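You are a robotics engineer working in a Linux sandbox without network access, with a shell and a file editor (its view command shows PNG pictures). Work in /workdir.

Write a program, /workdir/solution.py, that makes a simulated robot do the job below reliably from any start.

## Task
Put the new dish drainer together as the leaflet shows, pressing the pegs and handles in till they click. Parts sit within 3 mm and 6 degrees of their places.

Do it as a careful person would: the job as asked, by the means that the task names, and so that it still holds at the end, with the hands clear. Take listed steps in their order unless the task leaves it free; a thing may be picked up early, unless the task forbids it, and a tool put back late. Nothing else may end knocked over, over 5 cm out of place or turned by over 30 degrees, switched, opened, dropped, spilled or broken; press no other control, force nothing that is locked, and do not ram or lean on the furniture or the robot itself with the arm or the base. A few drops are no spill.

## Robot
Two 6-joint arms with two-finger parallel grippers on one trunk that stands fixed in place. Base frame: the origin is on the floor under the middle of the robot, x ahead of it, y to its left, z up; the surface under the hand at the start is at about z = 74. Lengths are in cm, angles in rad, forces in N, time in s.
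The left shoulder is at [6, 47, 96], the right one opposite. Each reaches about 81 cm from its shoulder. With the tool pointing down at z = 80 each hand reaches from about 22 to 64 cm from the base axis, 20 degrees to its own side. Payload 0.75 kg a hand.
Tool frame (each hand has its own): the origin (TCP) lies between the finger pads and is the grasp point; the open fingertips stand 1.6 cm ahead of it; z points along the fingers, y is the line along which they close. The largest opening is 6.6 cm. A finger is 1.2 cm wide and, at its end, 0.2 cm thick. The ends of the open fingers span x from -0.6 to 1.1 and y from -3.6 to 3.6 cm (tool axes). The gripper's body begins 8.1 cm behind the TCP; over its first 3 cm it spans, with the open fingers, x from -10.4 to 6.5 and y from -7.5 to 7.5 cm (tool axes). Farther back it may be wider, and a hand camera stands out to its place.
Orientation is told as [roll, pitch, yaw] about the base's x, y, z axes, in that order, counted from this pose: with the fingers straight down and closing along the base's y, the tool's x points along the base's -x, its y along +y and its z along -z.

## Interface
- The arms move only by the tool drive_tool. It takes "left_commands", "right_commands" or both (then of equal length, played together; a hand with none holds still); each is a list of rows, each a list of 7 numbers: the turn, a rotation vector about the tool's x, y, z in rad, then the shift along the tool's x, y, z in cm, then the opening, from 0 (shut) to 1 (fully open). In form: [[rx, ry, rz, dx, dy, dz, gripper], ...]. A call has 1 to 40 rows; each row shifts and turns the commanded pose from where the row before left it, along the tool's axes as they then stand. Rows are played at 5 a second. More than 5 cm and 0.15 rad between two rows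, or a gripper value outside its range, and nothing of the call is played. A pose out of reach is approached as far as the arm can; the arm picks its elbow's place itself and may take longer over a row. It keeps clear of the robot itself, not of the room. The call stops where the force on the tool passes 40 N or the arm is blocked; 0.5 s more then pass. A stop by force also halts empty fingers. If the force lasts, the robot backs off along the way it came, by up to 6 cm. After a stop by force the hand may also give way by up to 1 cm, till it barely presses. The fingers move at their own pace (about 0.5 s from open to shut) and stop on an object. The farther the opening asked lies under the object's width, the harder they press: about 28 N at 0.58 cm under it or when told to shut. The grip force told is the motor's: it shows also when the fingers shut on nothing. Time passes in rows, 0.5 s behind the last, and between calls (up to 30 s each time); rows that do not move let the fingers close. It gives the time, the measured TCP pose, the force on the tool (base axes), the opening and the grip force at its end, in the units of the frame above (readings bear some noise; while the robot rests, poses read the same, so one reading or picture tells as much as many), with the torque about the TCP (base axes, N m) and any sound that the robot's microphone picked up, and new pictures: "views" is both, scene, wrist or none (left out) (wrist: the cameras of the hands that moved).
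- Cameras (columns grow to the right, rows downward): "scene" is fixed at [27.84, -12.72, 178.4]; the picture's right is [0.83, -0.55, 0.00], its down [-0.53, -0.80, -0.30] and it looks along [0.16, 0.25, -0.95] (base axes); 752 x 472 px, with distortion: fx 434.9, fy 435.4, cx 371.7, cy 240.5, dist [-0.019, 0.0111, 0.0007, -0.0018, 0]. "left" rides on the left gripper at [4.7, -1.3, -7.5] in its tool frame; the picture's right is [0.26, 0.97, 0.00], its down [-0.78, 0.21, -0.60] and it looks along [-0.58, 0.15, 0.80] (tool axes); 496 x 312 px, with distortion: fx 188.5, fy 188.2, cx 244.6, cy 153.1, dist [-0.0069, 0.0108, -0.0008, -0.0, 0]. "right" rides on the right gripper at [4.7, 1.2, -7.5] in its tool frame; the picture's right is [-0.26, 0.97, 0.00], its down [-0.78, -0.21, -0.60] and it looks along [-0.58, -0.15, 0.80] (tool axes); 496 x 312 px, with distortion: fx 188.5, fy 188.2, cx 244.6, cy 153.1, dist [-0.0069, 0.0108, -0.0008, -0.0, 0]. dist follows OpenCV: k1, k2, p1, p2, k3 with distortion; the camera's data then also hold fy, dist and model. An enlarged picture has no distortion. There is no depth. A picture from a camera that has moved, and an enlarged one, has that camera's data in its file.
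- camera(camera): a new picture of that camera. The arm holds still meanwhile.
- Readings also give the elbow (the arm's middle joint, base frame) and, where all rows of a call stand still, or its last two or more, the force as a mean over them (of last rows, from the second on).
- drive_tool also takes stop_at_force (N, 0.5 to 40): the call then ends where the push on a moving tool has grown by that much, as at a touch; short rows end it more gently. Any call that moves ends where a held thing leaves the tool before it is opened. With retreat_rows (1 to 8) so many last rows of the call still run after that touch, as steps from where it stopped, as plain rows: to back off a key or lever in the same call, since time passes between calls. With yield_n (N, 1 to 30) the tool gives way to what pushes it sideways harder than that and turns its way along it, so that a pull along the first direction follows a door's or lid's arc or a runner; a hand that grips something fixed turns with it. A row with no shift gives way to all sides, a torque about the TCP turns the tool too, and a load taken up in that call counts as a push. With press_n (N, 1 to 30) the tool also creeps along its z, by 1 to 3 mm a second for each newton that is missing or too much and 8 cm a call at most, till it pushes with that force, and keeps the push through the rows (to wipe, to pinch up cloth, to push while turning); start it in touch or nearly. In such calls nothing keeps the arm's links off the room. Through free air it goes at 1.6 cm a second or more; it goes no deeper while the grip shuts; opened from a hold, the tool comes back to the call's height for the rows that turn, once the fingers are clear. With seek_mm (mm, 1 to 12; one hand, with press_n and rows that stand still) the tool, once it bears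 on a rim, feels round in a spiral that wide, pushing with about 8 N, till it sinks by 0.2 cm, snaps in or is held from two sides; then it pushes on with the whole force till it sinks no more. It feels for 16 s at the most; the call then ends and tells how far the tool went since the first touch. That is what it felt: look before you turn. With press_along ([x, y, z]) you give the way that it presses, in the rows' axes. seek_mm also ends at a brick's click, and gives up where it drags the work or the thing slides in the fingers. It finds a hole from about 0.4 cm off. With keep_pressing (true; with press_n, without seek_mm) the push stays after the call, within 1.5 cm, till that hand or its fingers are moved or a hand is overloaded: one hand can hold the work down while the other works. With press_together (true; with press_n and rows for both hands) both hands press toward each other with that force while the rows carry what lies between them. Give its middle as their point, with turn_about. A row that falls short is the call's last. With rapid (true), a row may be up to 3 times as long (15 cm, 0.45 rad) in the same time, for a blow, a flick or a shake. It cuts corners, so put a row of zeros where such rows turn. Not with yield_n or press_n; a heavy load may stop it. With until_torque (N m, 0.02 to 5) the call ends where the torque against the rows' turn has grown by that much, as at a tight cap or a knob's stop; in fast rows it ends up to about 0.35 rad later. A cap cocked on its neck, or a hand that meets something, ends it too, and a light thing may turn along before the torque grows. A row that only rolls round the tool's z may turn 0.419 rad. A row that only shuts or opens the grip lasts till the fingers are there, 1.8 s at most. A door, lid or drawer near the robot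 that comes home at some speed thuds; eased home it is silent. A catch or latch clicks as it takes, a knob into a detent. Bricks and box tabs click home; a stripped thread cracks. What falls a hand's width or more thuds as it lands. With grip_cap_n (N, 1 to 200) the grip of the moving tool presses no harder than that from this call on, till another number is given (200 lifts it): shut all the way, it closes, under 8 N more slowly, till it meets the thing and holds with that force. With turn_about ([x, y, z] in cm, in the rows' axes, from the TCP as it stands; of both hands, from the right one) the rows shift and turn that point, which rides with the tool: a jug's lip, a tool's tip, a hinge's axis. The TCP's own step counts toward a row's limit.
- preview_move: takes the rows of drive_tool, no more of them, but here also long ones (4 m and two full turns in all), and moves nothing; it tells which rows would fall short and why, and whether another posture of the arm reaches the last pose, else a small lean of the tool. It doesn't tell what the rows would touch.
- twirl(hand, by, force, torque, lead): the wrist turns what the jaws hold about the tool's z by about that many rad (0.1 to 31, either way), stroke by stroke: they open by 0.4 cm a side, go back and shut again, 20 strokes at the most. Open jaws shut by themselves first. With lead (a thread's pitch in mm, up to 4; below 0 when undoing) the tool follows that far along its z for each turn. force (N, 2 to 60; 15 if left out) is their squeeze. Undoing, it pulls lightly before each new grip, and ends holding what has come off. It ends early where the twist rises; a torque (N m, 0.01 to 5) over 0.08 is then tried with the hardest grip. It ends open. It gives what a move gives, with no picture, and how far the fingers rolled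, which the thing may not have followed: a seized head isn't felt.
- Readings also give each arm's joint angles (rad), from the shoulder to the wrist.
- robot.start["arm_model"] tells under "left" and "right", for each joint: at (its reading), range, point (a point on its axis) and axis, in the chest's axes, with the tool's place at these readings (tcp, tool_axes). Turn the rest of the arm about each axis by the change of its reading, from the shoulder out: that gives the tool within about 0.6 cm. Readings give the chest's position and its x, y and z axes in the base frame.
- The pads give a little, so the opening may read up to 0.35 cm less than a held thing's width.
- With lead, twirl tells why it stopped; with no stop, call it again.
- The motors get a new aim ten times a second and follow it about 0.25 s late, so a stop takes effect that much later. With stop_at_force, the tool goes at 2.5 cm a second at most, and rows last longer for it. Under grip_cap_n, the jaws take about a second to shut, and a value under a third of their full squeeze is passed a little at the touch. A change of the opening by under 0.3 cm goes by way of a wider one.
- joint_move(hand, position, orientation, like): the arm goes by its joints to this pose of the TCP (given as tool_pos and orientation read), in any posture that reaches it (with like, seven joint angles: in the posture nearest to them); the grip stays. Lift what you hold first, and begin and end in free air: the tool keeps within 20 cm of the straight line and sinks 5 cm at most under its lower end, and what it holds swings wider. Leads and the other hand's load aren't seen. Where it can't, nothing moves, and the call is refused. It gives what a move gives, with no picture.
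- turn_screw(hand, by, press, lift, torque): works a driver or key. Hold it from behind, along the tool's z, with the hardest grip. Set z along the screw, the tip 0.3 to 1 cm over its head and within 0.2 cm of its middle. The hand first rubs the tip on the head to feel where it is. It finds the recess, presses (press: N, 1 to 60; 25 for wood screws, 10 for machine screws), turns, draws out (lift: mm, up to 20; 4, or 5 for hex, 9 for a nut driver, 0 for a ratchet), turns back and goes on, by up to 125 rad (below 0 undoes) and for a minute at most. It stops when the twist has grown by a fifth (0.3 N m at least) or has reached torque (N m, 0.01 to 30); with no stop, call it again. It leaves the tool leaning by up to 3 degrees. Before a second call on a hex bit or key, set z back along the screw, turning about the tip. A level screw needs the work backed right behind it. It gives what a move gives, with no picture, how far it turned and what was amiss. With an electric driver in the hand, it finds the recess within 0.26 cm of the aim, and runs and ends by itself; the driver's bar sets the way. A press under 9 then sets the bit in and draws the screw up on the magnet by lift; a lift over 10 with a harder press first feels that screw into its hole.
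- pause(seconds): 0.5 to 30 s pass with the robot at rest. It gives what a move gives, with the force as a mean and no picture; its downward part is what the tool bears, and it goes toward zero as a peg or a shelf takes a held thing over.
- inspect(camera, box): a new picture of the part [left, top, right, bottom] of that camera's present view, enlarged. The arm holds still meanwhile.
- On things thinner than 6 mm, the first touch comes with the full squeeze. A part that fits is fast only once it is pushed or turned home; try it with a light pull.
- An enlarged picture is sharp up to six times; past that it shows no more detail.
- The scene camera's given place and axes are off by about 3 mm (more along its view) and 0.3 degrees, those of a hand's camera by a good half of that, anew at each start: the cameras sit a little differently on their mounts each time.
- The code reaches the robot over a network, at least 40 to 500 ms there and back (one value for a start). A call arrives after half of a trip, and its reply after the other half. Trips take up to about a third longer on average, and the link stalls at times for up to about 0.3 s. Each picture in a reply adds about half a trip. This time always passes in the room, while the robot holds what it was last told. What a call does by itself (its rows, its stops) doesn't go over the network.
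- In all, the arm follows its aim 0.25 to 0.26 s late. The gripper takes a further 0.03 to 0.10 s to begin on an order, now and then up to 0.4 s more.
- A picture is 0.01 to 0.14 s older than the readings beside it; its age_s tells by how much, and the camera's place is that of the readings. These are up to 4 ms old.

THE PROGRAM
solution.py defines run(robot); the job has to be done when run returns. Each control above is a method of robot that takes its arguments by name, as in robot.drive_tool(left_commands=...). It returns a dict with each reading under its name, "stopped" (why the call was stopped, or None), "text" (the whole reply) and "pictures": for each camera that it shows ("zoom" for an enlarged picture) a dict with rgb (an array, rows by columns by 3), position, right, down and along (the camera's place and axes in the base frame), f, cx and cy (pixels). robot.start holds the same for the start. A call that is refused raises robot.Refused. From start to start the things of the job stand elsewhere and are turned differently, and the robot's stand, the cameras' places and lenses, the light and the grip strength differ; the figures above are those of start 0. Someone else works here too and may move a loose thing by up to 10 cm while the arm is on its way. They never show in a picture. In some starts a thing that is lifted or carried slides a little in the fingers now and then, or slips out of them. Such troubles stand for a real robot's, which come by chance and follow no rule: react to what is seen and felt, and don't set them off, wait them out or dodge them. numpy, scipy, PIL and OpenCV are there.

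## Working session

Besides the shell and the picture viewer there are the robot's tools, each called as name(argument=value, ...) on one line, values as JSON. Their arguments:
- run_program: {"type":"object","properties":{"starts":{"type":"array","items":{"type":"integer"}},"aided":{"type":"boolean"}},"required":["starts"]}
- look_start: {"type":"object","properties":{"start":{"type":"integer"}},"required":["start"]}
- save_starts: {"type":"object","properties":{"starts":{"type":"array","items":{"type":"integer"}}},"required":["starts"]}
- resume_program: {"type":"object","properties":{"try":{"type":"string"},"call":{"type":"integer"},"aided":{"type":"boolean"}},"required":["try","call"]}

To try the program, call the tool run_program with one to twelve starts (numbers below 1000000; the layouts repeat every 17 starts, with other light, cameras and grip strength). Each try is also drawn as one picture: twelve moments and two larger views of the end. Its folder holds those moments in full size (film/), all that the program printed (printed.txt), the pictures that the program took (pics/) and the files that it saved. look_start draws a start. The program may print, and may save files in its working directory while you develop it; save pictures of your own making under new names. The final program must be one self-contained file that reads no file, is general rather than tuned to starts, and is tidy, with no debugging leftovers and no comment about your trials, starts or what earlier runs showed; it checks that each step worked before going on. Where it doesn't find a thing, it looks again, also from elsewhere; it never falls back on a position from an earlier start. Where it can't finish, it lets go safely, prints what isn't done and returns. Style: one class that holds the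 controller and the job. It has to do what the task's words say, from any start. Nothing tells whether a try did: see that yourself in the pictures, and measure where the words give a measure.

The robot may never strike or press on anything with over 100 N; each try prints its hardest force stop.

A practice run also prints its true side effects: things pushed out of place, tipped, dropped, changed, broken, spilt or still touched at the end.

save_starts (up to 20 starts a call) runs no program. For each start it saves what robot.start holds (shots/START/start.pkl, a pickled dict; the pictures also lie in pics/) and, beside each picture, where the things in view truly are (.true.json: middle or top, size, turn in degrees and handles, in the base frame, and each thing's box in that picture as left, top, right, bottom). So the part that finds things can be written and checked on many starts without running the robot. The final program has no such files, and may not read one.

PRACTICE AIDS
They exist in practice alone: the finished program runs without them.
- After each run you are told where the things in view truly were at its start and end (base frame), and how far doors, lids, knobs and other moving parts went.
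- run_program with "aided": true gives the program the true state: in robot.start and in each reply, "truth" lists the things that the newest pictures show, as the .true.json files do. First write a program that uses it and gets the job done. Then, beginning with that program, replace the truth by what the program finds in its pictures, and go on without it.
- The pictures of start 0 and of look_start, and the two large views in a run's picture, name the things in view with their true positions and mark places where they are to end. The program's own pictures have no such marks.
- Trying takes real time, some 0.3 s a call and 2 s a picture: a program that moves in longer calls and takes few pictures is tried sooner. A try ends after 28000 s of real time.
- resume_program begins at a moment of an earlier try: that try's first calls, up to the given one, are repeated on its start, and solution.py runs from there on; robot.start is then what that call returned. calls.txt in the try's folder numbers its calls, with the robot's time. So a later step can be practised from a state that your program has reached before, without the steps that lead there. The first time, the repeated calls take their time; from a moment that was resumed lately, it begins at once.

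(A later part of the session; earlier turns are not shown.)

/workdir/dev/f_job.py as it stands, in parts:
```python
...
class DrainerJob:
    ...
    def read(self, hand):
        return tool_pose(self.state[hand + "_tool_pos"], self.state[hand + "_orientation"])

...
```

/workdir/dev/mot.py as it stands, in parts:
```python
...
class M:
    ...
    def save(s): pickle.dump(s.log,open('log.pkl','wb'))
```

```bash
cd /workdir; awk '/FIT \(cup/{p=1} /FIT \(handle/{p=0} p' runs/047_start160/log.txt | cut -c1-190 | awk '/touch/{n++; if(n%6!=1) next} {print}' | head -40; grep -B4 -A1 TROUBLE runs/047_start160/log.txt | cut -c1-160; grep mount runs/047_*/log.txt
```

```text
369/226 FIT (cup 9.50 7.20 0) right 1.04 0.50 
381/229 hand cup 0.46 [-0.09 -0.25 0.24 | -3.9 3.1 4.4] #62
383/231 hand cup 0.50 [-0.47 -0.06 0.15 | -4.2 2.7 4.4] #63
385/232 settle [0.06 0.03 0.05] 
388/233 settle [0.08 0.11 0.06] 
389/234 grip 5.15 30.60 
389/235 held 0.26 [-0.10 -0.20 0.00 | 0.5 -0.1 -0.0] 
389/235 DELIVER cup base 0.03 
397/238 held 0.37 [-0.00 -0.02 0.30 | 2.0 0.0 0.1] 
397/238 hand base 0.57 [0.33 0.69 0.17 | -4.0 0.3 2.3] #64
400/240 held 0.39 [0.00 -0.02 0.31 | 2.2 0.0 0.0] 
400/240 hand base 0.56 [0.36 0.81 -0.26 | -3.6 0.0 1.9] #65
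403/241 settle [ 0.07 -0.13 -0.01] 
405/242 settle [0.02 0.08 0.04] 
405/243 held 0.38 [0.00 -0.02 0.30 | 2.2 0.0 0.1] 
405/243 hand base 0.62 [0.57 0.87 -0.38 | -3.4 0.2 2.6] #66
405/243 seen [0.03 0.28 1.66 | -0.1 0.2 0.6] TRUE d [ 0.16 -0.38] z 1.9 yaw 2 tilt 2 base [38.0, 14.2] -97.0 
407/244 settle [ 0.17  0.05 -0.28] 
409/245 settle [-0.05 -0.21 -0.18] 
411/246 settle [0.04 0.04 0.03] 
411/247 held 0.38 [0.00 -0.02 0.31 | 2.2 0.0 0.1] 
411/247 hand base 0.59 [0.57 0.89 -0.38 | -3.3 0.3 2.6] #67
411/247 seen [-0.01 0.05 1.79 | 0.1 0.2 -0.2] TRUE d [ 0.08 -0.59] z 2.0 yaw 1 tilt 2 base [38.0, 14.2] -97.0 
411/247 over 0 [-0.01 0.05 1.79 | 0.1 0.2 -0.2] TRUE d [ 0.08 -0.59] z 2.0 yaw 1 tilt 2 base [38.0, 14.2] -97.0 
414/248 down [0.14 0.08 1.10 | 0.2 -0.1 -0.2] TRUE d [ 0.18 -0.58] z 1.3 yaw 1 tilt 1 base [38.0, 14.2] -97.0 
415/249 touch [0. 0.] [-0.04 -0.20 0.94 | -0.6 -0.2 0.2] TRUE d [ 0.01 -0.8 ] z 1.2 yaw 2 tilt 2 base [38.0, 14.2] -97.0 
427/255 touch [0.04 0.27] [-0.05 0.28 0.92 | -0.6 0.1 0.2] TRUE d [ 0.05 -0.29] z 1.1 yaw 2 tilt 3 base [38.0, 14.2] -97.0 
440/261 touch [0.16 0.35] [0.13 0.52 0.89 | -0.2 0.1 0.1] TRUE d [-0.04 -0.3 ] z 1.1 yaw 0 tilt 2 base [38.1, 14.2] -96.0 
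452/267 touch [0.32 0.37] [0.08 0.42 0.85 | -0.5 0.1 0.1] TRUE d [-0.14 -0.32] z 1.1 yaw 0 tilt 3 base [38.1, 14.2] -96.0 
456/270 held 0.33 [0.00 0.02 0.25 | 2.0 0.0 -0.1] 0.30 [-0.00 -0.03 0.00 | 3.4 -4.9 0.0] 
456/270 hand base 0.58 [0.54 0.92 -0.38 | -3.3 0.3 2.7] #68
458/271 settle [-0.13 -0.01 -0.11] 
460/272 settle [-0.02 -0.07 -0.07] 
460/273 held 0.34 [0.00 -0.01 -0.00 | -0.2 0.0 -0.1] 0.34 [0.00 -0.01 0.01 | -0.3 0.3 -0.1] 
460/273 hand base 0.65 [0.54 0.98 -0.39 | -3.3 0.4 2.8] #69
460/273 seen [0.16 -0.06 1.66 | -0.3 -0.3 -0.0] TRUE d [ 0.03 -0.9 ] z 2.0 yaw 0 tilt 3 base [38.1, 14.2] -96.0 
460/273 over 1 [0.16 -0.06 1.66 | -0.3 -0.3 -0.0] TRUE d [ 0.03 -0.9 ] z 2.0 yaw 0 tilt 3 base [38.1, 14.2] -96.0 
462/274 down [0.30 0.03 1.22 | 0.1 -0.1 -0.0] TRUE d [ 0.22 -0.78] z 1.5 yaw 0 tilt 3 base [38.1, 14.2] -96.0 
474/280 touch [ 0.4  -0.13] [0.02 -0.05 0.85 | -0.5 0.1 0.3] TRUE d [-0.08 -0.81] z 1.1 yaw 1 tilt 3 base [38.1, 14.2] -96.0 
487/286 touch [ 0.43 -0.26] [0.13 -0.20 0.87 | -0.3 0.1 0.7] TRUE d [ 0.04 -1.  ] z 1.1 yaw 1 tilt 3 base [38.1, 14.2] -96.0 
819/469 hand base 0.56 [0.20 1.17 -0.27 | -2.8 -0.0 2.2] #113
819/469 CHECK peg 0.51 [0.03 -0.01 -0.00 | 0.8 -0.0 0.0] 0.59 TRUE d [0.03 0.18] z 0.1 yaw 0 tilt 1 base [44.6, 8.2] -4.0 #114
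819/469 FIT (peg 3.60 -7.20 0) right 1.03 0.50 
823/471 hand peg_tray 0.43 [0.61 1.10 -0.17 | -6.1 -1.7 4.5] #115
823/471 TROUBLE the pegs' tray is not where it was 
828/473 survey base 0.61 [44.61  8.66] -3.43 
runs/047_start160/log.txt:0/1 mount left 0.90 [-0.08  0.    0.25] 
runs/047_start160/log.txt:0/2 mount right 0.89 [-0.16 -0.08 -0.04] 
runs/047_start162/log.txt:0/1 mount left 0.83 [0.03 0.19 0.11] 
runs/047_start162/log.txt:0/2 mount right 0.91 [0.07 0.01 0.09] 
```

```bash
cd /workdir; python - <<'E'
import glob,re
for f in sorted(glob.glob('runs/04[47]_start*/log.txt')):
    L=open(f).read().splitlines()
    for i,l in enumerate(L):
        if 'FIT (cup' in l:
            seg=[]
            for m in L[i+1:]:
                if 'FIT' in m or 'RESULT' in m or 'TROUBLE' in m: seg.append(m); break
                seg.append(m)
            hc=[m.split()[3] for m in seg if ' hand cup' in m]
            he=[m.split()[2] for m in seg if ' held ' in m][:3]
            ov=[m for m in seg if ' over 0' in m]
            print(f[5:17],l.split()[0],l.split(')')[1],'hand',hc,'held',he,re.sub(r'base.*','',ov[0].split('over 0')[1]) if ov else '', 'touches',sum(' touch ' in m for m in seg))
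E
sed -n 1,200p dev/c_vision.py
```

```text
044_start131 388/237  right 1.23 0.50  hand ['0.77', '0.75'] held ['0.65', '0.72', '0.65']  [-0.04 0.08 1.69 | 0.1 -0.5 0.0] TRUE d [-0.14 -0.02] z 1.8 yaw 1 tilt 1  touches 1
044_start131 438/262  right 0.30 0.20  hand ['0.85', '0.77'] held ['0.66', '0.65', '0.59']  [0.09 -0.09 1.88 | -0.1 0.1 0.2] TRUE d [ 0.08 -0.12] z 2.0 yaw 1 tilt 1  touches 1
044_start132 462/227  right 0.88 0.36  hand ['0.77', '0.72'] held ['0.60', '0.69', '0.65']  [0.11 0.00 1.56 | -0.1 -0.0 0.0] TRUE d [ 0.17 -0.08] z 1.6 yaw 0 tilt 0  touches 4
044_start132 521/255  right 0.12 0.20  hand ['0.87', '0.84'] held ['0.67', '0.71', '0.68']  [0.02 0.00 1.78 | 0.2 0.0 0.0] TRUE d [ 0.19 -0.12] z 1.8 yaw 1 tilt 0  touches 1
044_start133 750/339  right 0.13 0.20  hand ['0.92', '0.86'] held ['0.64', '0.65', '0.59']  [-0.10 -0.03 1.55 | 0.1 0.1 -0.0] TRUE d [-0.08  0.03] z 1.6 yaw 0 tilt 0  touches 1
044_start133 814/368  right 0.00 0.00  hand ['0.76', '0.72'] held ['0.61', '0.56', '0.54']  [0.00 -0.07 1.86 | 0.0 0.1 0.3] TRUE d [0.03 0.2 ] z 1.9 yaw 0 tilt 2  touches 9
044_start134 365/197  right 0.00 0.00  hand ['0.78', '0.70'] held ['0.62', '0.50', '0.66']  [-0.04 -0.02 1.77 | -0.1 -0.1 -0.1] TRUE d [0.03 0.  ] z 1.9 yaw 1 tilt 0  touches 2
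044_start134 421/224  right 0.01 0.00  hand ['0.19'] held []  touches 0
044_start134 431/229  right 0.70 0.00  hand ['0.83', '0.74'] held ['0.58', '0.58', '0.53']  [0.03 0.06 1.78 | -0.0 0.0 -0.2] TRUE d [-0.14  0.15] z 1.9 yaw 0 tilt 1  touches 9
044_start135 362/208  right 0.38 0.36  hand ['0.81', '0.78'] held ['0.67', '0.72', '0.65']  [0.01 0.08 1.61 | 0.1 0.1 -0.1] TRUE d [-0.06  0.19] z 1.8 yaw 0 tilt 0  touches 1
044_start135 472/263  right 0.76 0.36  hand ['0.81', '0.77'] held ['0.69', '0.67', '0.64']  [-0.02 0.04 1.43 | -0.2 0.3 -0.1] TRUE d [-0.09  0.16] z 1.6 yaw 0 tilt 1  touches 2
044_start136 500/253  left 0.13 0.20  hand ['0.82', '0.83'] held ['0.74', '0.61', '0.57']  [-0.09 -0.06 1.69 | -0.0 0.3 0.1] TRUE d [-0.24 -0.04] z 1.8 yaw 0 tilt 1  touches 1
044_start136 551/280  left 0.00 0.00  hand ['0.74', '0.79'] held ['0.70', '0.72', '0.68']  [-0.02 -0.02 1.54 | -0.2 0.3 -0.0] TRUE d [0.12 0.03] z 1.6 yaw 0 tilt 1  touches 3
044_start137 344/202  right 0.12 0.20  hand ['0.82', '0.83'] held ['0.70', '0.69', '0.72']  [-0.01 -0.11 1.79 | 0.1 0.0 -0.3] TRUE d [ 0.18 -0.13] z 1.9 yaw 0 tilt 1  touches 1
044_start137 393/229  right 0.02 0.00  hand ['0.21'] held []  touches 0
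044_start137 404/235  right 0.12 0.20  hand ['0.86', '0.82'] held ['0.70', '0.57', '0.55']  [0.06 0.07 1.70 | -0.0 -0.2 -0.2] TRUE d [-0.01  0.05] z 1.9 yaw 0 tilt 1  touches 1
044_start138 402/243  right 1.05 0.50  hand ['0.77', '0.77'] held ['0.71', '0.34', '0.27']  [-0.06 -0.04 1.72 | 0.1 0.0 -0.2] TRUE d [-0.44  0.08] z 1.4 yaw 1 tilt 11  touches 25
044_start138 530/310  left 0.00 0.00  hand ['0.80', '0.75'] held ['0.61', '0.64', '0.58']  [-0.13 -0.05 1.69 | 0.1 -0.1 0.2] TRUE d [-0.2 -0.1] z 1.9 yaw -1 tilt 2  touches 2
044_start140 530/253  right 0.63 0.36  hand ['0.72', '0.68'] held ['0.61', '0.49', '0.54']  [-0.06 -0.01 1.67 | -0.2 0.1 -0.3] TRUE d [-0.12  0.01] z 1.8 yaw 0 tilt 0  touches 2
044_start140 589/280  right 4.14 0.64  hand ['0.71', '0.67'] held ['0.68', '0.57', '0.57']  [0.06 -0.05 1.59 | -0.1 -0.1 -0.2] TRUE d [0.13 0.02] z 1.6 yaw 0 tilt 1  touches 1
044_start143 456/242  right 0.93 0.36  hand ['0.76', '0.75'] held ['0.61', '0.55', '0.54']  [-0.05 -0.02 1.57 | -0.4 0.2 -0.1] TRUE d [-0.19 -0.02] z 1.8 yaw 0 tilt 1  touches 1
044_start143 527/276  right 1.99 0.50  hand ['0.76', '0.71'] held ['0.69', '0.66', '0.74']  [-0.04 0.12 1.64 | -0.3 -0.1 0.1] TRUE d [-0.06  0.05] z 1.8 yaw 0 tilt 0  touches 2
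044_start144 437/224  right 0.44 0.36  hand ['0.80', '0.87'] held ['0.66', '0.59', '0.67']  [0.01 0.09 1.76 | 0.0 0.1 0.1] TRUE d [-0.08  0.03] z 1.9 yaw 0 tilt 0  touches 1
044_start144 494/252  right 0.14 0.20  hand ['0.77', '0.77'] held ['0.64', '0.61', '0.67']  [-0.02 0.05 1.63 | 0.1 -0.1 0.1] TRUE d [-0.03  0.  ] z 1.8 yaw 0 tilt 1  touches 1
044_start146 405/224  right 0.12 0.20  hand ['0.90', '0.84'] held ['0.71', '0.69', '0.72']  [-0.10 0.01 1.52 | -0.2 0.2 -0.4] TRUE d [-0.23 -0.05] z 1.5 yaw 0 tilt 1  touches 2
044_start146 460/252  right 0.00 0.00  hand ['0.77', '0.80'] held ['0.64', '0.62', '0.62']  [0.03 -0.13 1.62 | -0.2 0.1 -0.3] TRUE d [ 0.07 -0.02] z 1.8 yaw 0 tilt 0  touches 15
047_start160 369/226  right 1.04 0.50  hand ['0.46', '0.50'] held ['0.26', '0.37', '0.39']  [-0.01 0.05 1.79 | 0.1 0.2 -0.2] TRUE d [ 0.08 -0.59] z 2.0 yaw 1 tilt 2  touches 40
047_start160 534/314  right 2.05 0.50  hand ['0.85', '0.73'] held ['0.67', '0.63', '0.67']  [0.02 0.14 1.77 | 0.1 -0.2 -0.1] TRUE d [-0.08  0.09] z 1.8 yaw 0 tilt 0  touches 1
047_start162 366/223  right 4.58 0.50  hand ['0.41'] held []  touches 0
047_start162 388/230  right 5.27 0.50  hand ['0.41', '0.45'] held ['0.14', '0.33', '0.29']  [-0.03 0.07 1.82 | 0.3 0.2 0.1] TRUE d [ 0.19 -0.87] z 1.5 yaw -1 tilt 6  touches 48
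047_start162 692/373  right 0.45 0.36  hand ['0.70', '0.63'] held ['0.66', '0.68', '0.63']  [-0.01 0.02 1.58 | -0.2 0.2 0.1] TRUE d [0.04 0.05] z 1.6 yaw 1 tilt 0  touches 2
# ---------------------------------------------------------------- pictures


def make_view(picture):
    """An undistorted picture with its camera's pose and the channels in which edges are sought."""
    T = np.eye(4)
    T[:3, :3] = Rotation.from_matrix(np.column_stack([picture[k] for k in ("right", "down", "along")])).as_matrix()
    T[:3, 3] = picture["position"]
    rgb = picture["rgb"].astype(np.float32)
    r, g, b = cv2.split(rgb)
    channels = [np.log(0.4 * g + 0.6 * b + 30),
                1.5 * np.clip((r - g) / (r + g + 20), 0.1, 0.6),
                1.5 * np.clip((g - r) / (r + g + 20), 0.0, 0.5),
                np.log(r + 30),
                4 * np.log(b + 200) - 2 * np.log(r + 200),
                2 * np.log(r + 30) - 1.2 * np.log(b + 30)]
    return SimpleNamespace(T=T, f=picture["f"], centre=np.array([picture["cx"], picture["cy"]]), rgb=rgb,
                           channels=channels, slopes={}, fits=[], hidden=np.zeros(r.shape, np.uint8), fingers=None)


def slopes(view, blur):
    """Gradients (channel, row, column, 2) of the view at this blur, scaled to the height of a step."""
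    if blur not in view.slopes:
        soft = [cv2.GaussianBlur(c, (0, 0), blur) for c in view.channels]
        gain = 2.5 * math.hypot(blur, 0.9) / 8
        view.slopes[blur] = np.stack([np.dstack([cv2.Sobel(c, -1, 1, 0), cv2.Sobel(c, -1, 0, 1)]) for c in soft]) * gain
    return view.slopes[blur]


def project(view, points):
    """Pixels and depths of points."""
    q = (np.asarray(points, float) - view.T[:3, 3]) @ view.T[:3, :3]
    depth = np.maximum(q[..., 2], 0.5)
    return view.centre + view.f * q[..., :2] / depth[..., None], depth


def box_round(view, point, half):
    """The part of the view that reaches so far round the point."""
    middle, depth = project(view, point)
    middle = np.clip(middle, 0, view.hidden.shape[::-1])
    return [*(middle - half * view.f / depth), *(middle + half * view.f / depth)]


def lookup(image, pixels, outside=0):
    """The image's values at the nearest pixels."""
    x, y = np.rint(np.clip(pixels, -1, 9999)).astype(int).T
    inside = (x >= 0) & (y >= 0) & (x < image.shape[1]) & (y < image.shape[0])
    return np.where(inside, image[np.where(inside, y, 0), np.where(inside, x, 0)], outside).T


def paint_hull(mask, pixels):
    corners = np.rint(np.clip(pixels, -8000, 8000) * 8).astype(np.int32)
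    cv2.fillConvexPoly(mask, cv2.convexHull(corners), 1, shift=3)


def silhouette(view, kind, T, whole=True):
    """The pixels that the thing covers, or its rods alone."""
    mask = np.zeros_like(view.hidden)
    form = SHAPES[kind]
    for corners in form.blocks * whole:
        pixels, depth = project(view, carry(T, corners))
        if depth.min() > 1:
            paint_hull(mask, pixels)
    if len(form.rods):
        centres = carry(T, form.rods[:, :3])
        across = unit(np.cross(centres - view.T[:3, 3], view.T[:3, 1]))
        other = unit(np.cross(across, centres - view.T[:3, 3]))
        angles = np.arange(12)[:, None, None] * math.pi / 6
        pixels, depth = project(view, centres + form.rods[:, 6:7] * (np.cos(angles) * across + np.sin(angles) * other))
        for k in np.flatnonzero(depth.min(axis=0) > 1):
            paint_hull(mask, pixels[:, k])
    return mask


def grown(mask, pixels):
    size = 2 * max(1, round(pixels)) + 1
    return cv2.dilate(mask, np.ones((size, size), np.uint8))


def edges_of(view, kind, T, hidden=None, above=-1.0):
    """The edges that a thing at T shows in the view: point, tangent, way to the brighter side (own axes), channel."""
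    form = SHAPES[kind]
    eye = carry(inverse(T), view.T[:3, 3])
    e = form.edges
    sight = unit(eye - e[:, :3])
    first, second = (e[:, 6:9] * sight).sum(1) > 0.06, (e[:, 9:12] * sight).sum(1) > 0.06
    both, outline = first & second, (first != second) & (e[:, 20] > 0)
    contrast = np.where(both, e[:, 18] - e[:, 19], np.where(e[:, 21] >= 0, 1, np.where(first, e[:, 18], e[:, 19]) - FLOOR))
    side = np.where(first[:, None], e[:, 12:15], e[:, 15:18]) * np.sign(contrast)[:, None]
    channel = np.where(both, e[:, 22], np.maximum(e[:, 21], LIGHT))
    rows = [np.column_stack([e[:, :6], side, channel, outline])[(both | outline) & (contrast != 0)]]
    r = form.rods
    sight = unit(eye - r[:, :3])
    across = np.cross(r[:, 3:6], sight)
    slant = np.linalg.norm(across, axis=1)
    sides = [(r[slant > 0.12], sign * unit(across[slant > 0.12])) for sign in (-1, 1)]
    for k in np.flatnonzero((slant[1:-1] < np.minimum(slant[:-2], slant[2:]) - 1e-4) & (slant[1:-1] < 0.14)) + 1:
        sides.append((r[[k] * 24], unit(np.cross(ring(1, 1, 1, 0.26)[1], sight[k]))))
    for centres, out in sides:
        along = unit(np.cross(out, eye - centres[:, :3]))
        rows.append(np.column_stack([centres[:, :3] + centres[:, 6:7] * out, along, -out, centres[:, 7], np.ones(len(out))]))
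    rows = np.vstack(rows)
    pixels, normals, depth = edge_pixels(view, rows, T)
    covered = view.hidden if hidden is None else view.hidden | hidden
    keep = (lookup(covered, pixels + 3 * normals, 1) == 0) & (lookup(covered, pixels - 3 * normals, 1) == 0)
    keep &= (depth > 2) & (rows[:, 2] > above)
    if form.blocks:
        keep &= (rows[:, 10] == 0) | (lookup(silhouette(view, kind, T, kind != "handle"), pixels - 2.5 * normals) == 0)
    rows = rows[keep]
    if view.fingers:
        mount, opening = view.fingers
        rays = mount[:3, 3] + np.linspace(0.25, 0.97, 30)[:, None, None] * (carry(mount @ inverse(view.T) @ T, rows[:, :3]) - mount[:3, 3])
        rows = rows[hand_gaps(rays, opening + 0.24 * (1.6 - rays[..., 2]))[:2].min(axis=(0, 1)) > 0]
    if len(form.boxes):
        ray = eye - rows[:, None, :3]
        ray[np.abs(ray) < 1e-6] = 1e-6
        a, b = (form.boxes[:, :3] + 0.04 - rows[:, None, :3]) / ray, (form.boxes[:, 3:] - 0.04 - rows[:, None, :3]) / ray
        enter, leave = np.minimum(a, b).max(2), np.maximum(a, b).min(2)
        rows = rows[~((enter < leave) & (enter > 0)).any(1)]
    return rows


def edge_pixels(view, rows, T):
    """Pixels of the edges, their normals in the picture (toward the brighter side) and their depths."""
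    points = carry(T, rows[:, :3])
    pixels, depth = project(view, points)
    along = project(view, points + 0.02 * rows[:, 3:6] @ T[:3, :3].T)[0] - pixels
    side = project(view, points + 0.02 * rows[:, 6:9] @ T[:3, :3].T)[0] - pixels
    normals = unit(along[:, ::-1] * [1, -1])
    return pixels, normals * np.where((normals * side).sum(1) < 0, -1, 1)[:, None], depth


def match_edges(view, rows, T, reach):
    """For each edge: its pixel, its normal, the way along that to the best edge in the picture, and that one's weight."""
    pixels, normals, _ = edge_pixels(view, rows, T)
    blur = 2.0 if reach > 7 else 1.0
    ways = np.arange(-math.ceil(reach) - 1, math.ceil(reach) + 2)
    probes = (pixels[:, None] + ways[None, :, None] * normals[:, None]).astype(np.float32)
    found = np.zeros(probes.shape, np.float32)
    for channel in np.unique(rows[:, 9]).astype(int):
        mine = rows[:, 9] == channel
        found[mine] = cv2.remap(slopes(view, blur)[channel], probes[mine], None, cv2.INTER_LINEAR)
    rise = (found * normals[:, None]).sum(2)
    rise = np.where(rows[:, 9:10] == PALE, np.abs(rise), rise)
    straight = rise > 0.88 * np.linalg.norm(found, axis=2)
    left, mid, right = rise[:, :-2], rise[:, 1:-1], rise[:, 2:]
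    worth = np.clip((mid - 0.03) / 0.12, 0, 1) * straight[:, 1:-1] * (mid >= left) * (mid > right)
    best = np.argmax(worth * np.sqrt(np.clip(mid, 0, 0.6)) * np.exp(-(ways[1:-1] / reach) ** 2), axis=1)
    k = np.arange(len(rows)), best
    fine = 0.5 * (left[k] - right[k]) / np.minimum(left[k] - 2 * mid[k] + right[k], -1e-6)
    return pixels, normals, ways[1:-1][best] + np.clip(fine, -0.5, 0.5), worth[k]


def edge_rates(view, rows, T, normals, pivot):
    """How far each edge moves along its normal for a shift, and a turn about the pivot (outer axes)."""
    points = carry(T, rows[:, :3])
    pixels, depth = project(view, points)
    slant = ((pixels - view.centre) * normals).sum(1) / view.f
    rate = np.column_stack([normals, -slant]) @ view.T[:3, :3].T * (view.f / depth)[:, None]
    return np.hstack([rate, np.cross(points - pivot, rate)])


def refine(view, rows, T, prior, spread, reaches):
    """Moves T till its edges lie on the picture's. prior: the expected pose's frame (T's own at that pose, pivot) and spread."""
    expected, frame = prior
    axes = np.kron(np.eye(2), frame[:3, :3])
    stiffness = axes @ np.diag(1 / np.square(spread)) @ axes.T
    offset = inverse(expected) @ frame
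    for reach in reaches:
        _, normals, way, weight = match_edges(view, rows, T, reach)
        here = T @ offset
        rates, gone = edge_rates(view, rows, T, normals, here[:3, 3]), step_between(frame, here)
        step, scale = np.zeros(6), max(0.7, reach / 4)
        for soft in (2.0, 1.4, 1.0, 1.0):
            w = weight / (1 + ((way - rates @ step) / (soft * scale)) ** 2) ** 2 / (2.5 * scale) ** 2
            step = np.linalg.solve(rates.T * w @ rates + stiffness, rates.T * w @ way - stiffness @ gone)
        T = moved(here, step) @ inverse(offset)
    return pose(T[:3, 3], turn_of(T))


def agreement(view, rows, T):
    """The share of the edges that the picture shows in their places."""
    if len(rows) < 12:
        return 0.0
    _, _, way, weight = match_edges(view, rows, T, 2.5)
    return float(np.mean(np.sqrt(weight) * np.exp(-(way / 1.5) ** 2)))


def hide_fingers(view, tool, opening):
    """Marks the pixels of a hand's view that its own fingers cover."""
    wedge = [(x, y, z) for z, xs, ys in ((1.65, (-0.4, 0.9), (0, 0.3)), (-4.4, (-2.6, 2.7), (0, 2.2))) for x in xs for y in ys]
    root = [(x, y, z) for z, xs in ((-4.0, (-3.0, 2.5)), (-5.0, (-3.0, 2.9)), (-6.6, (-3.0, 2.3))) for x in xs for y in (0, 4.4)]
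    for side in (-1, 1):
        for corners in (wedge, root):
            paint_hull(view.hidden, project(view, carry(tool, (np.array(corners) + [0, opening / 2, 0]) * [1, side, 1]))[0])
    view.hidden = grown(view.hidden, 2)


def grid(*axes):
    return np.stack(np.meshgrid(*axes, indexing="ij"), -1).reshape(-1, len(axes))
```

```bash
cd /workdir; sed -n 200,281p dev/c_vision.py; grep -n "cup" dev/b_model.py; sed -n 1,60p dev/g_dev.py
```

```text
    return np.stack(np.meshgrid(*axes, indexing="ij"), -1).reshape(-1, len(axes))


def span(reach, step):
    count = math.floor(reach / step + 0.5)
    return np.arange(-count, count + 1) * step


def likely_steps(view, rows, T, pivot, steps, slack, count):
    """Those few of the steps (shift, turn about the pivot) that best lay the edges within slack pixels of the picture's."""
    rows = rows[np.random.default_rng(0).permutation(len(rows))[:260]]
    _, normals, _ = edge_pixels(view, rows, T)
    sectors = np.rint(np.arctan2(normals[:, 1], normals[:, 0]) * 8 / math.pi).astype(int) % 16
    kinds, index = np.unique(rows[:, 9].astype(int) * 16 + sectors, return_inverse=True)
    maps = []
    for kind in kinds:
        slope = slopes(view, 1.3)[kind // 16]
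        rise = slope @ np.float32([math.cos(kind * math.pi / 8), math.sin(kind * math.pi / 8)])
        rise = np.abs(rise) if kind // 16 == PALE else rise
        fit = np.clip((rise - 0.04) / 0.2, 0, 1) * (rise > 0.92 * cv2.magnitude(slope[..., 0].copy(), slope[..., 1].copy()))
        fit = cv2.GaussianBlur(cv2.dilate(fit, np.ones((2 * slack - 1,) * 2, np.uint8)), (0, 0), slack / 2)
        fit -= 0.7 * cv2.blur(fit, (10 * slack + 1,) * 2)
        maps.append(cv2.copyMakeBorder(np.where(view.hidden > 0, np.float32(0), fit), 1, 1, 1, 1, cv2.BORDER_CONSTANT, value=0))
    maps, arms, scores = np.array(maps), (carry(T, rows[:, :3]) - pivot).astype(np.float32), []
    for chunk in np.array_split(steps, len(steps) // 1500 + 1):
        turns = (view.T[:3, :3].T @ Rotation.from_rotvec(chunk[:, 3:]).as_matrix()).astype(np.float32)
        q = turns @ arms.T + ((pivot + chunk[:, :3] - view.T[:3, 3]) @ view.T[:3, :3]).astype(np.float32)[:, :, None]
        scale = view.f / np.maximum(q[:, 2], 0.5)
        x = np.clip(q[:, 0] * scale + view.centre[0] + 1.5, 0, maps.shape[2] - 1).astype(np.int32)
        y = np.clip(q[:, 1] * scale + view.centre[1] + 1.5, 0, maps.shape[1] - 1).astype(np.int32)
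        scores.append(maps[index, y, x].mean(1))
    scores, best = np.concatenate(scores), []
    middle = arms[:: max(1, len(arms) // 6)]
    places = steps[:, None, :3] + np.cross(steps[:, None, 3:], middle)
    apart = 4 * slack * np.linalg.norm(middle.mean(0) + pivot - view.T[:3, 3]) / view.f
    for _ in range(count):
        k = int(np.argmax(scores))
        best.append(steps[k])
        scores[np.linalg.norm(places - places[k], axis=2).max(1) < apart] = -9
    return best


def about(pivot, step):
    """The motion that turns about the pivot and shifts, as a pose."""
    return pose(pivot + step[:3], step[3:]) @ pose(-pivot)


def scene_edges(view, things, others=()):
    """The edges of several things (kind, pose, height above which it shows) in the base frame, as far as nothing hides them."""
    eye, rows = view.T[:3, 3], []
    covers = [(np.linalg.norm(T[:3, 3] - eye), silhouette(view, kind, T)) for kind, T, _ in [*things, *others]]
    for k, (kind, T, above) in enumerate(things):
        hidden = np.zeros_like(view.hidden)
        for j, (far, cover) in enumerate(covers):
            if j != k and (far < covers[k][0] or not SHAPES[kind].blocks):
                hidden |= cover
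        mine = edges_of(view, kind, T, hidden, above)
        mine[:, :9] = (mine[:, :9].reshape(-1, 3) @ T[:3, :3].T).reshape(-1, 9)
        mine[:, :3] += T[:3, 3]
        rows.append(mine)
    return np.vstack(rows)


def register(view, things, others, frame, spread, steps=(), slack=4):
    """The motion that lays the things on the view, and how well. It is a small one in the frame, or near one of the steps."""
    still, pivot = np.eye(4), frame[:3, 3]
    rows = scene_edges(view, things, others)
    if len(rows) < 12:
        return still, 0.0
    tries = [still]
    if len(steps) > 1:
        tries += [about(pivot, step) for step in likely_steps(view, rows, still, pivot, steps, slack, 4)]
    tries = [refine(view, rows, E, (still, frame), spread, (10, 7, 5, 3)) for E in tries]
    E = max(tries, key=lambda E: agreement(view, rows, E))
    camera, view.T = view.T, inverse(E) @ view.T
    rows = scene_edges(view, things, others)
    view.T = camera
    E = refine(view, rows, E, (still, frame), spread, (4, 3, 2, 2))
    view.fits.append((rows, E))
    return E, agreement(view, rows, E)


124:def cup_shape():
144:# Where the parts go, in the leaflet's order: kind, place on the base (x toward the cups) and turn.
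146:         + [("cup", 9.5, y, 0) for y in (0.2, 7.2)] + [("handle", x, 0, QUARTER) for x in (-15.2, 15.2)]
148:SOCKET = dict(tall=(1.0, 5.6, 0), low=(1.0, 5.6, 0), cup=(3.01, 3.01, 0), handle=(1.0, 4.4, 0), peg=(0.95, 0.95, 0.95))
156:              tall=hoop_shape(9.28, 1.05, RED), low=hoop_shape(6.5, 1.0, TEAL), handle=handle_shape(), peg=peg_shape(), cup=cup_shape(), fingers=fingers_shape(),
import pickle
np.set_printoptions(precision=2, suppress=True, linewidth=200)
LOG = open("log.txt", "w"); VIEWS = []
NCALL = [0]; DUMP = [None]; TRUTH = [None]
def _note(self, *a, view=None, reply=None):
    if reply is not None:
        NCALL[0] += 1
        if reply.get('truth'): TRUTH[0] = reply['truth']
        if 'zoom' in reply.get('pictures', {}) and 'heard' not in reply['text']: return
        odd = [l for l in reply['text'].split('\n') if not l.startswith(('time', 'left_', 'right_', 'chest', 'left joints', 'right joints', 'stops so far')) and l.strip()]
        if odd: print('   TEXT', NCALL[0], ' / '.join(odd)[:300], file=LOG, flush=True)
        return
    def f(x):
        if isinstance(x, np.ndarray) and x.shape == (6,): return "[%.2f %.2f %.2f | %.1f %.1f %.1f]" % (*x[:3], *np.degrees(x[3:]))
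        if isinstance(x, float): return "%.2f" % x
        if isinstance(x, tuple): return "(" + " ".join(map(f, x)) + ")"
        return str(x)
    tag = ""
    if view is not None:
        tag = "#%d" % len(VIEWS); VIEWS.append(1)
        raw = view.rgb.astype(np.uint8)[:, :, ::-1]
        im = cv2.resize(raw, None, fx=2, fy=2, interpolation=cv2.INTER_LINEAR)
        for px, n, way, w in view.drawn:
            for p, nn, aa, b in zip(px, n, way, w):
                q = (p + 0.5) * 2 - 0.5; t = nn[::-1] * [1, -1] * 1.2
                cv2.line(im, tuple(np.rint((q - t) * 8).astype(int)), tuple(np.rint((q + t) * 8).astype(int)), (0, 255, 0) if b > 0.2 and abs(aa) < 1.2 else (255, 0, 255), 1, cv2.LINE_AA, 3)
        cv2.putText(im, tag + " " + str(a[0]), (5, im.shape[0] - 8), 0, 0.8, (0, 255, 255), 2)
        cv2.imwrite("v%03d.jpg" % (len(VIEWS) - 1), im)
    print("%.0f/%d" % (self.state["time"], NCALL[0]), *map(f, a), tag, file=LOG, flush=True)
DrainerJob.note = _note
_mv = make_view
def make_view(p):
    v = _mv(p); v.drawn = []; return v
_reg = register
def register(view, *a, **k):
    n = len(view.fits); T0 = view.T.copy(); out = _reg(view, *a, **k)
    for rows, E in view.fits[n:]:
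        if len(rows): view.drawn.append(match_edges(view, rows, E, 2.5))
    return out
KIND = {'drainer base': 'base', 'tall plate hoop': 'tall', 'low plate hoop': 'low', 'cutlery cup': 'cup', 'tumbler peg': 'peg', 'drainer handle': 'handle'}
def true_things(truth):
    return [(KIND[t['name']], flat(*t['centre'][:2], t['foot_top_z'][0], np.radians(t['yaw'] + (90 if KIND[t['name']] in ('tall', 'low', 'handle') else 0)))) for t in truth if t['name'] in KIND]
def true_survey(job):
    W = true_things(job.robot.camera(camera='scene')['truth'])
    job.dishes['base'] = [T for k, T in W if k == 'base'][0]
    H = [T for k, T in W if k in ('tall', 'low')]; P = [T for k, T in W if k == 'peg']; G = [T for k, T in W if k == 'handle']
    job.dishes['hoop_tray'] = flat(*np.mean([T[:2, 3] for T in H], 0), 74, wrap(yaw_of(H[0]), np.pi))
    job.dishes['peg_tray'] = flat(*np.mean([T[:2, 3] for T in P], 0), 74, wrap(yaw_of(G[0]), np.pi)) @ pose((10.5, 0, 0))
    for p, T in zip(job.parts[-2:], [T for k, T in W if k == 'cup']): p.at = T
def _truth(self, part, place):
    tr = self.state.get('truth')
    if isinstance(place, str):
        tr = self.robot.camera(camera='scene').get('truth') or []
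        return 'TRUE ' + ' '.join('%s t%.0f' % (t['centre'], t['tilt']) for t in tr if KIND.get(t['name']) == place)
    if not tr: return ''
    out = ''
    b = [t for t in tr if t['name'] == 'drainer base']
    if b:
        self._tb = flat(*b[0]['centre'][:2], 74, np.radians(b[0]['yaw']))
    if part is not None:
```

```bash
cd /workdir; python - <<'E'
from PIL import Image
fs=['047_start160/v062','047_start160/v063','047_start160/v115','047_start162/v061','047_start162/v063','047_start162/v064']
w,h=520,327
S=Image.new('RGB',(w*3,h*2))
for k,f in enumerate(fs): S.paste(Image.open(f'runs/{f}.jpg').resize((w,h),Image.LANCZOS),(k%3*w,k//3*h))
S.save('/tmp/a.png')
E
awk '/FIT \(cup/{p=1} /over 0/{if(p)exit} p' runs/044_start138/log.txt | cut -c1-170; cat dev/ld.py
```

```text
402/243 FIT (cup 9.50 7.20 0) right 1.05 0.50 
414/246 hand cup 0.77 [-0.24 0.04 0.04 | -0.5 1.3 -0.1] #65
415/248 hand cup 0.77 [-0.27 0.00 0.03 | -0.5 1.3 -0.1] #66
418/249 settle [0.01 0.06 0.14] 
420/250 settle [-0.12  0.13 -0.07] 
421/251 grip 5.06 32.70 
421/252 held 0.71 [0.05 -0.01 0.03 | -0.5 0.9 -0.2] 
421/252 DELIVER cup base 0.02 
428/255 held 0.34 [0.00 0.05 -1.67 | -3.7 0.0 -0.0] 
428/255 hand base 0.68 [-0.01 -0.41 0.03 | -0.1 -0.4 0.5] #67
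432/257 held 0.27 [-0.00 0.07 -0.13 | -0.2 0.0 0.1] 
432/257 hand base 0.58 [-0.06 -0.44 0.02 | -0.2 -0.4 0.2] #68
434/258 settle [0.13 0.09 0.17] 
436/259 settle [ 0.18 -0.06 -0.04] 
438/260 settle [ 0.03 -0.01 -0.02] 
438/261 held 0.24 [-0.00 0.09 0.22 | -1.4 -0.0 0.1] 
438/261 hand base 0.57 [-0.11 -0.47 0.01 | -0.2 -0.4 0.1] #69
438/261 seen [-0.06 -0.04 1.72 | 0.1 0.0 -0.2] TRUE d [-0.44  0.08] z 1.4 yaw 1 tilt 11 base [39.7, 14.5] -102.0 
import pickle,glob,sys,os
HERE=os.path.dirname(os.path.abspath(__file__))
exec(''.join(open(os.path.join(HERE,n)).read() for n in 'a_geom.py b_model.py c_vision.py d_arm.py e_survey.py e_zplan.py f_job.py'.split()))
np.set_printoptions(precision=2,suppress=True,linewidth=200)
def load(pat):
    P={}
    for f in sorted(glob.glob(pat+'/dump.pkl')):
        with open(f,'rb') as h:
            while True:
                try: r=pickle.load(h)
                except EOFError: break
                r['run']=f.split('/')[-2]; P.setdefault((r['run'],r['call']),[]).append(r)
    return P
def view_of(r):
    rgb=cv2.imdecode(r['png'],1); T=r['T']
    v=make_view(dict(rgb=rgb,right=T[:3,0],down=T[:3,1],along=T[:3,2],position=T[:3,3],f=r['f'],cx=r['centre'][0],cy=r['centre'][1]))
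    v.hidden=cv2.imdecode(r['hidden'],0); v.fingers=r['fingers']; v.tool=r['tool']; v.read=r['read']
    return v
def draw(v,fits,sc=2):
    im=cv2.resize(v.rgb.astype(np.uint8)[:,:,::-1],None,fx=sc,fy=sc,interpolation=cv2.INTER_CUBIC)
    for rows,E in fits:
        for p,nn,aa,b in zip(*match_edges(v,rows,E,2.5)):
            q=(p+0.5)*sc-0.5; t=nn[::-1]*[1,-1]*1.2
            cv2.line(im,tuple(np.rint((q-t)*8).astype(int)),tuple(np.rint((q+t)*8).astype(int)),(0,200,0) if b>0.2 and abs(aa)<1.2 else (255,0,255),1,cv2.LINE_AA,3)
    return im
def sheet(ims,cols):
    h=max(i.shape[0] for i in ims); w=max(i.shape[1] for i in ims); out=np.zeros((h*-(-len(ims)//cols),w*cols,3),np.uint8)
    for k,i in enumerate(ims): out[k//cols*h:k//cols*h+i.shape[0],k%cols*w:k%cols*w+i.shape[1]]=i
    return out
def label(im,s): cv2.putText(im,s,(3,im.shape[0]-6),0,0.45,(0,255,255),1,cv2.LINE_AA); return im
def held(P,kind): return {k:L for k,L in P.items() if L[0]['fingers'] and L[0]['args'][0][0][0]==kind}
```

View /tmp/a.png

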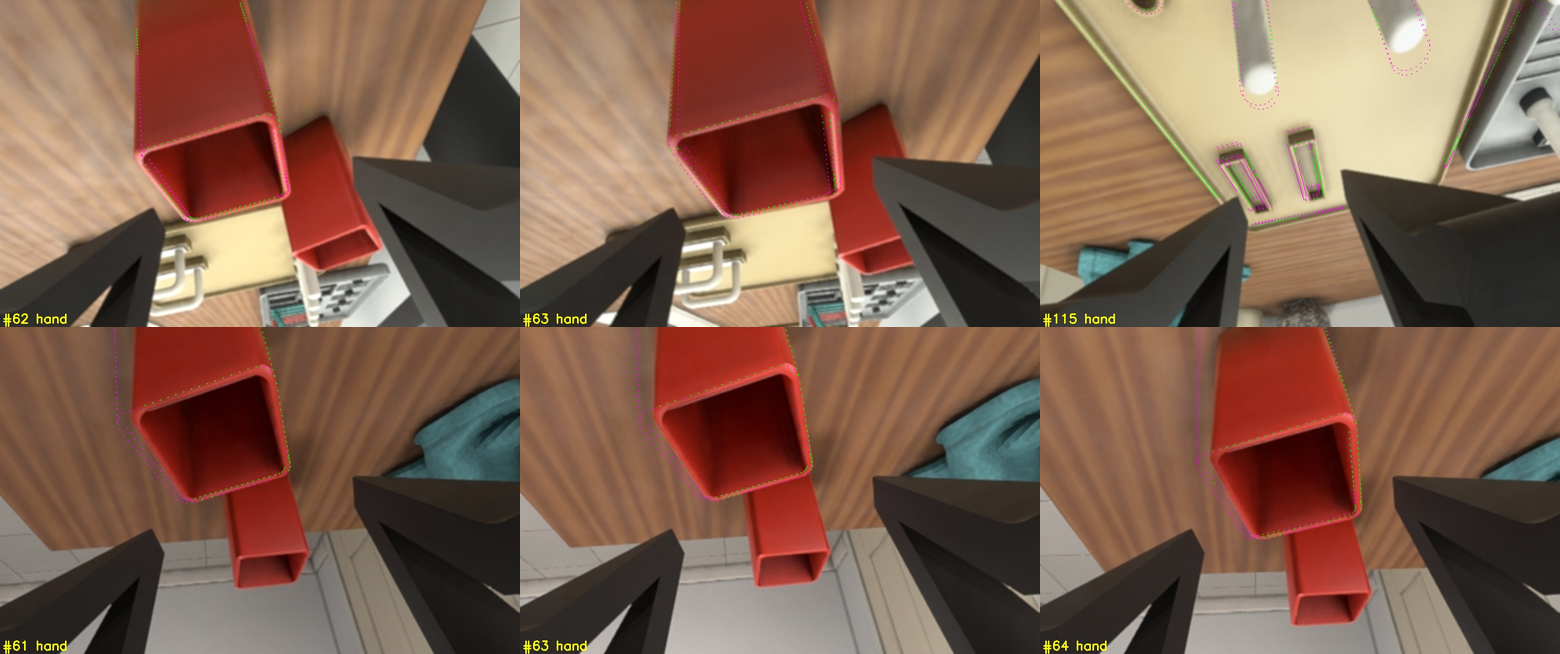

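```bash
cd /workdir; cat runs/047_start162/pics/267_zoom.json 2>/dev/null | head -c 600; ls runs/047_start162/pics | grep zoom.png | sed -n 70,90p | tr '\n' ' '; grep inspect runs/047_start162/calls.txt | awk '{printf "%d:%s ", NR,$1}' | cut -c400-700; echo; grep -n -E "survey cup|ASIDE|stood" runs/047_start16[02]/log.txt | cut -c1-140; for s in 160 162; do grep -E " hand cup" runs/047_start$s/log.txt | head -3; done; grep -E "survey peg_tray" runs/047_start160/log.txt; grep -B14 "TROUBLE the pegs" runs/047_start160/log.txt | grep -E "hand|FIT" | cut -c1-140; grep "FIT (peg" runs/047_start160/log.txt; grep -n "^HOLDERS" -A4 dev/b_model.py
```

```text
{"position": [7.25, 60.75, 157.59], "right": [-0.8599, -0.5104, 0.0], "down": [-0.4077, 0.6869, -0.6016], "along": [0.3071, -0.5174, -0.7988], "f": 3126.7, "cx": -295.5, "cy": 1340.4, "age_s": 0.05}240_zoom.png 242_zoom.png 248_zoom.png 251_zoom.png 254_zoom.png 259_zoom.png 263_zoom.png 265_zoom.png 266_zoom.png 267_zoom.png 270_zoom.png 272_zoom.png 276_zoom.png 279_zoom.png 282_zoom.png 287_zoom.png 292_zoom.png 302_zoom.png 311_zoom.png 314_zoom.png 319_zoom.png :189 66:194 67:196 68:198 69:202 70:205 71:207 72:212 73:215 74:218 75:223 76:226 77:228 78:229 79:230 80:232 81:234 82:238 83:241 84:243 85:248 86:253 87:262 88:270 89:273 90:278 91:283 92:288 93:293 94:298 95:320 96:325 97:330 98:353 99:354 100:356 101:358 102:361 103:365 104:370 105:372 106:373 10

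runs/047_start160/log.txt:6:11/6 survey cup 0.76 [35.07  6.39 74.  ] 37.44 
runs/047_start160/log.txt:7:11/7 survey cup 0.60 [ 38.6  -33.46  74.  ] 22.60 
runs/047_start160/log.txt:10:11/7 ASIDE right 0.40 [35.07  6.39] [ 45.  -43.5] 
runs/047_start160/log.txt:19:48/23 stood [-0.03 -0.13 0.59 | -0.4 0.3 0.7] 
runs/047_start160/log.txt:42:102/54 survey cup 0.69 [ 44.17 -43.82  74.  ] 1.90 
runs/047_start160/log.txt:43:102/55 survey cup 0.59 [ 38.6  -33.46  74.  ] 22.75 
runs/047_start162/log.txt:6:11/6 survey cup 0.70 [ 39.2  -44.41  74.  ] 18.69 
runs/047_start162/log.txt:7:11/7 survey cup 0.64 [29.45 -5.28 74.  ] 10.69 
runs/047_start162/log.txt:10:11/7 ASIDE right 0.00 [29.45 -5.28] [ 43.  -55.5] 
runs/047_start162/log.txt:19:52/25 stood [0.11 -0.06 -0.39 | -0.0 -0.3 -0.0] 
runs/047_start162/log.txt:40:103/53 survey cup 0.61 [ 39.18 -44.41  74.  ] 18.64 
runs/047_start162/log.txt:41:103/54 survey cup 0.55 [ 42.86 -55.53  74.  ] 1.63 
runs/047_start162/log.txt:245:388/229 survey cup 0.62 [ 39.18 -44.41  74.  ] 18.65 
runs/047_start162/log.txt:246:388/230 survey cup 0.55 [ 42.86 -55.53  74.  ] 1.64 
runs/047_start162/log.txt:391:657/354 survey cup 0.65 [ 42.86 -55.55  74.  ] 1.57 
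runs/047_start162/log.txt:416:692/373 survey cup 0.65 [ 42.86 -55.55  74.  ] 1.58 
22/9 hand cup 0.74 [0.76 0.48 0.36 | -3.8 -0.4 1.1] #1
24/11 hand cup 0.72 [0.68 0.52 0.34 | -3.8 -0.3 1.2] #2
381/229 hand cup 0.46 [-0.09 -0.25 0.24 | -3.9 3.1 4.4] #62
23/9 hand cup 0.73 [-0.37 -0.06 -0.02 | -4.1 0.5 4.4] #1
25/11 hand cup 0.70 [-0.46 0.02 -0.21 | -4.3 0.4 4.5] #2
381/226 hand cup 0.41 [0.41 -0.24 -0.17 | -10.8 -0.6 3.7] #61
11/5 survey peg_tray 0.64 [ 50.72 -16.13] 0.18 
102/53 survey peg_tray 0.63 [ 50.72 -16.12] 0.17 
689/399 survey peg_tray 0.62 [ 50.73 -16.26] 0.27 
718/413 survey peg_tray 0.62 [ 50.72 -16.26] 0.28 
828/473 survey peg_tray 0.53 [ 50.73 -16.24] 0.30 
819/469 hand base 0.56 [0.20 1.17 -0.27 | -2.8 -0.0 2.2] #113
819/469 FIT (peg 3.60 -7.20 0) right 1.03 0.50 
823/471 hand peg_tray 0.43 [0.61 1.10 -0.17 | -6.1 -1.7 4.5] #115
771/441 FIT (peg 10.80 -7.20 0) right 2.50 0.64 
819/469 FIT (peg 3.60 -7.20 0) right 1.03 0.50 
828/473 FIT (peg 3.60 -7.20 0) right 1.03 0.50 
884/503 FIT (peg -3.60 -7.20 0) right 0.38 0.36 
933/531 FIT (peg -10.80 -7.20 0) right 0.12 0.20 
151:HOLDERS = dict(hoop_tray=[("tall" if (x > 0) == (y != 0) else "low", x, y) for x in (-7, 7) for y in (-7, 0, 7)],
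152-               peg_tray=[("handle", 6, y) for y in (-2, -8)] + [("peg", -10.5, y) for y in (-7.5, -2.5, 2.5, 7.5)])
153-HOLDER = dict(tall=(5.68, 1.06, 0), low=(5.68, 1.06, 0), handle=(4.47, 1.06, 0), peg=(0.94, 0.94, 0.94))
154-
155-SHAPES = dict(base=dish_shape((17, 11.5, 1.65), 2.22, [((x, y), SOCKET[kind]) for kind, x, y, _ in SEATS]),
```

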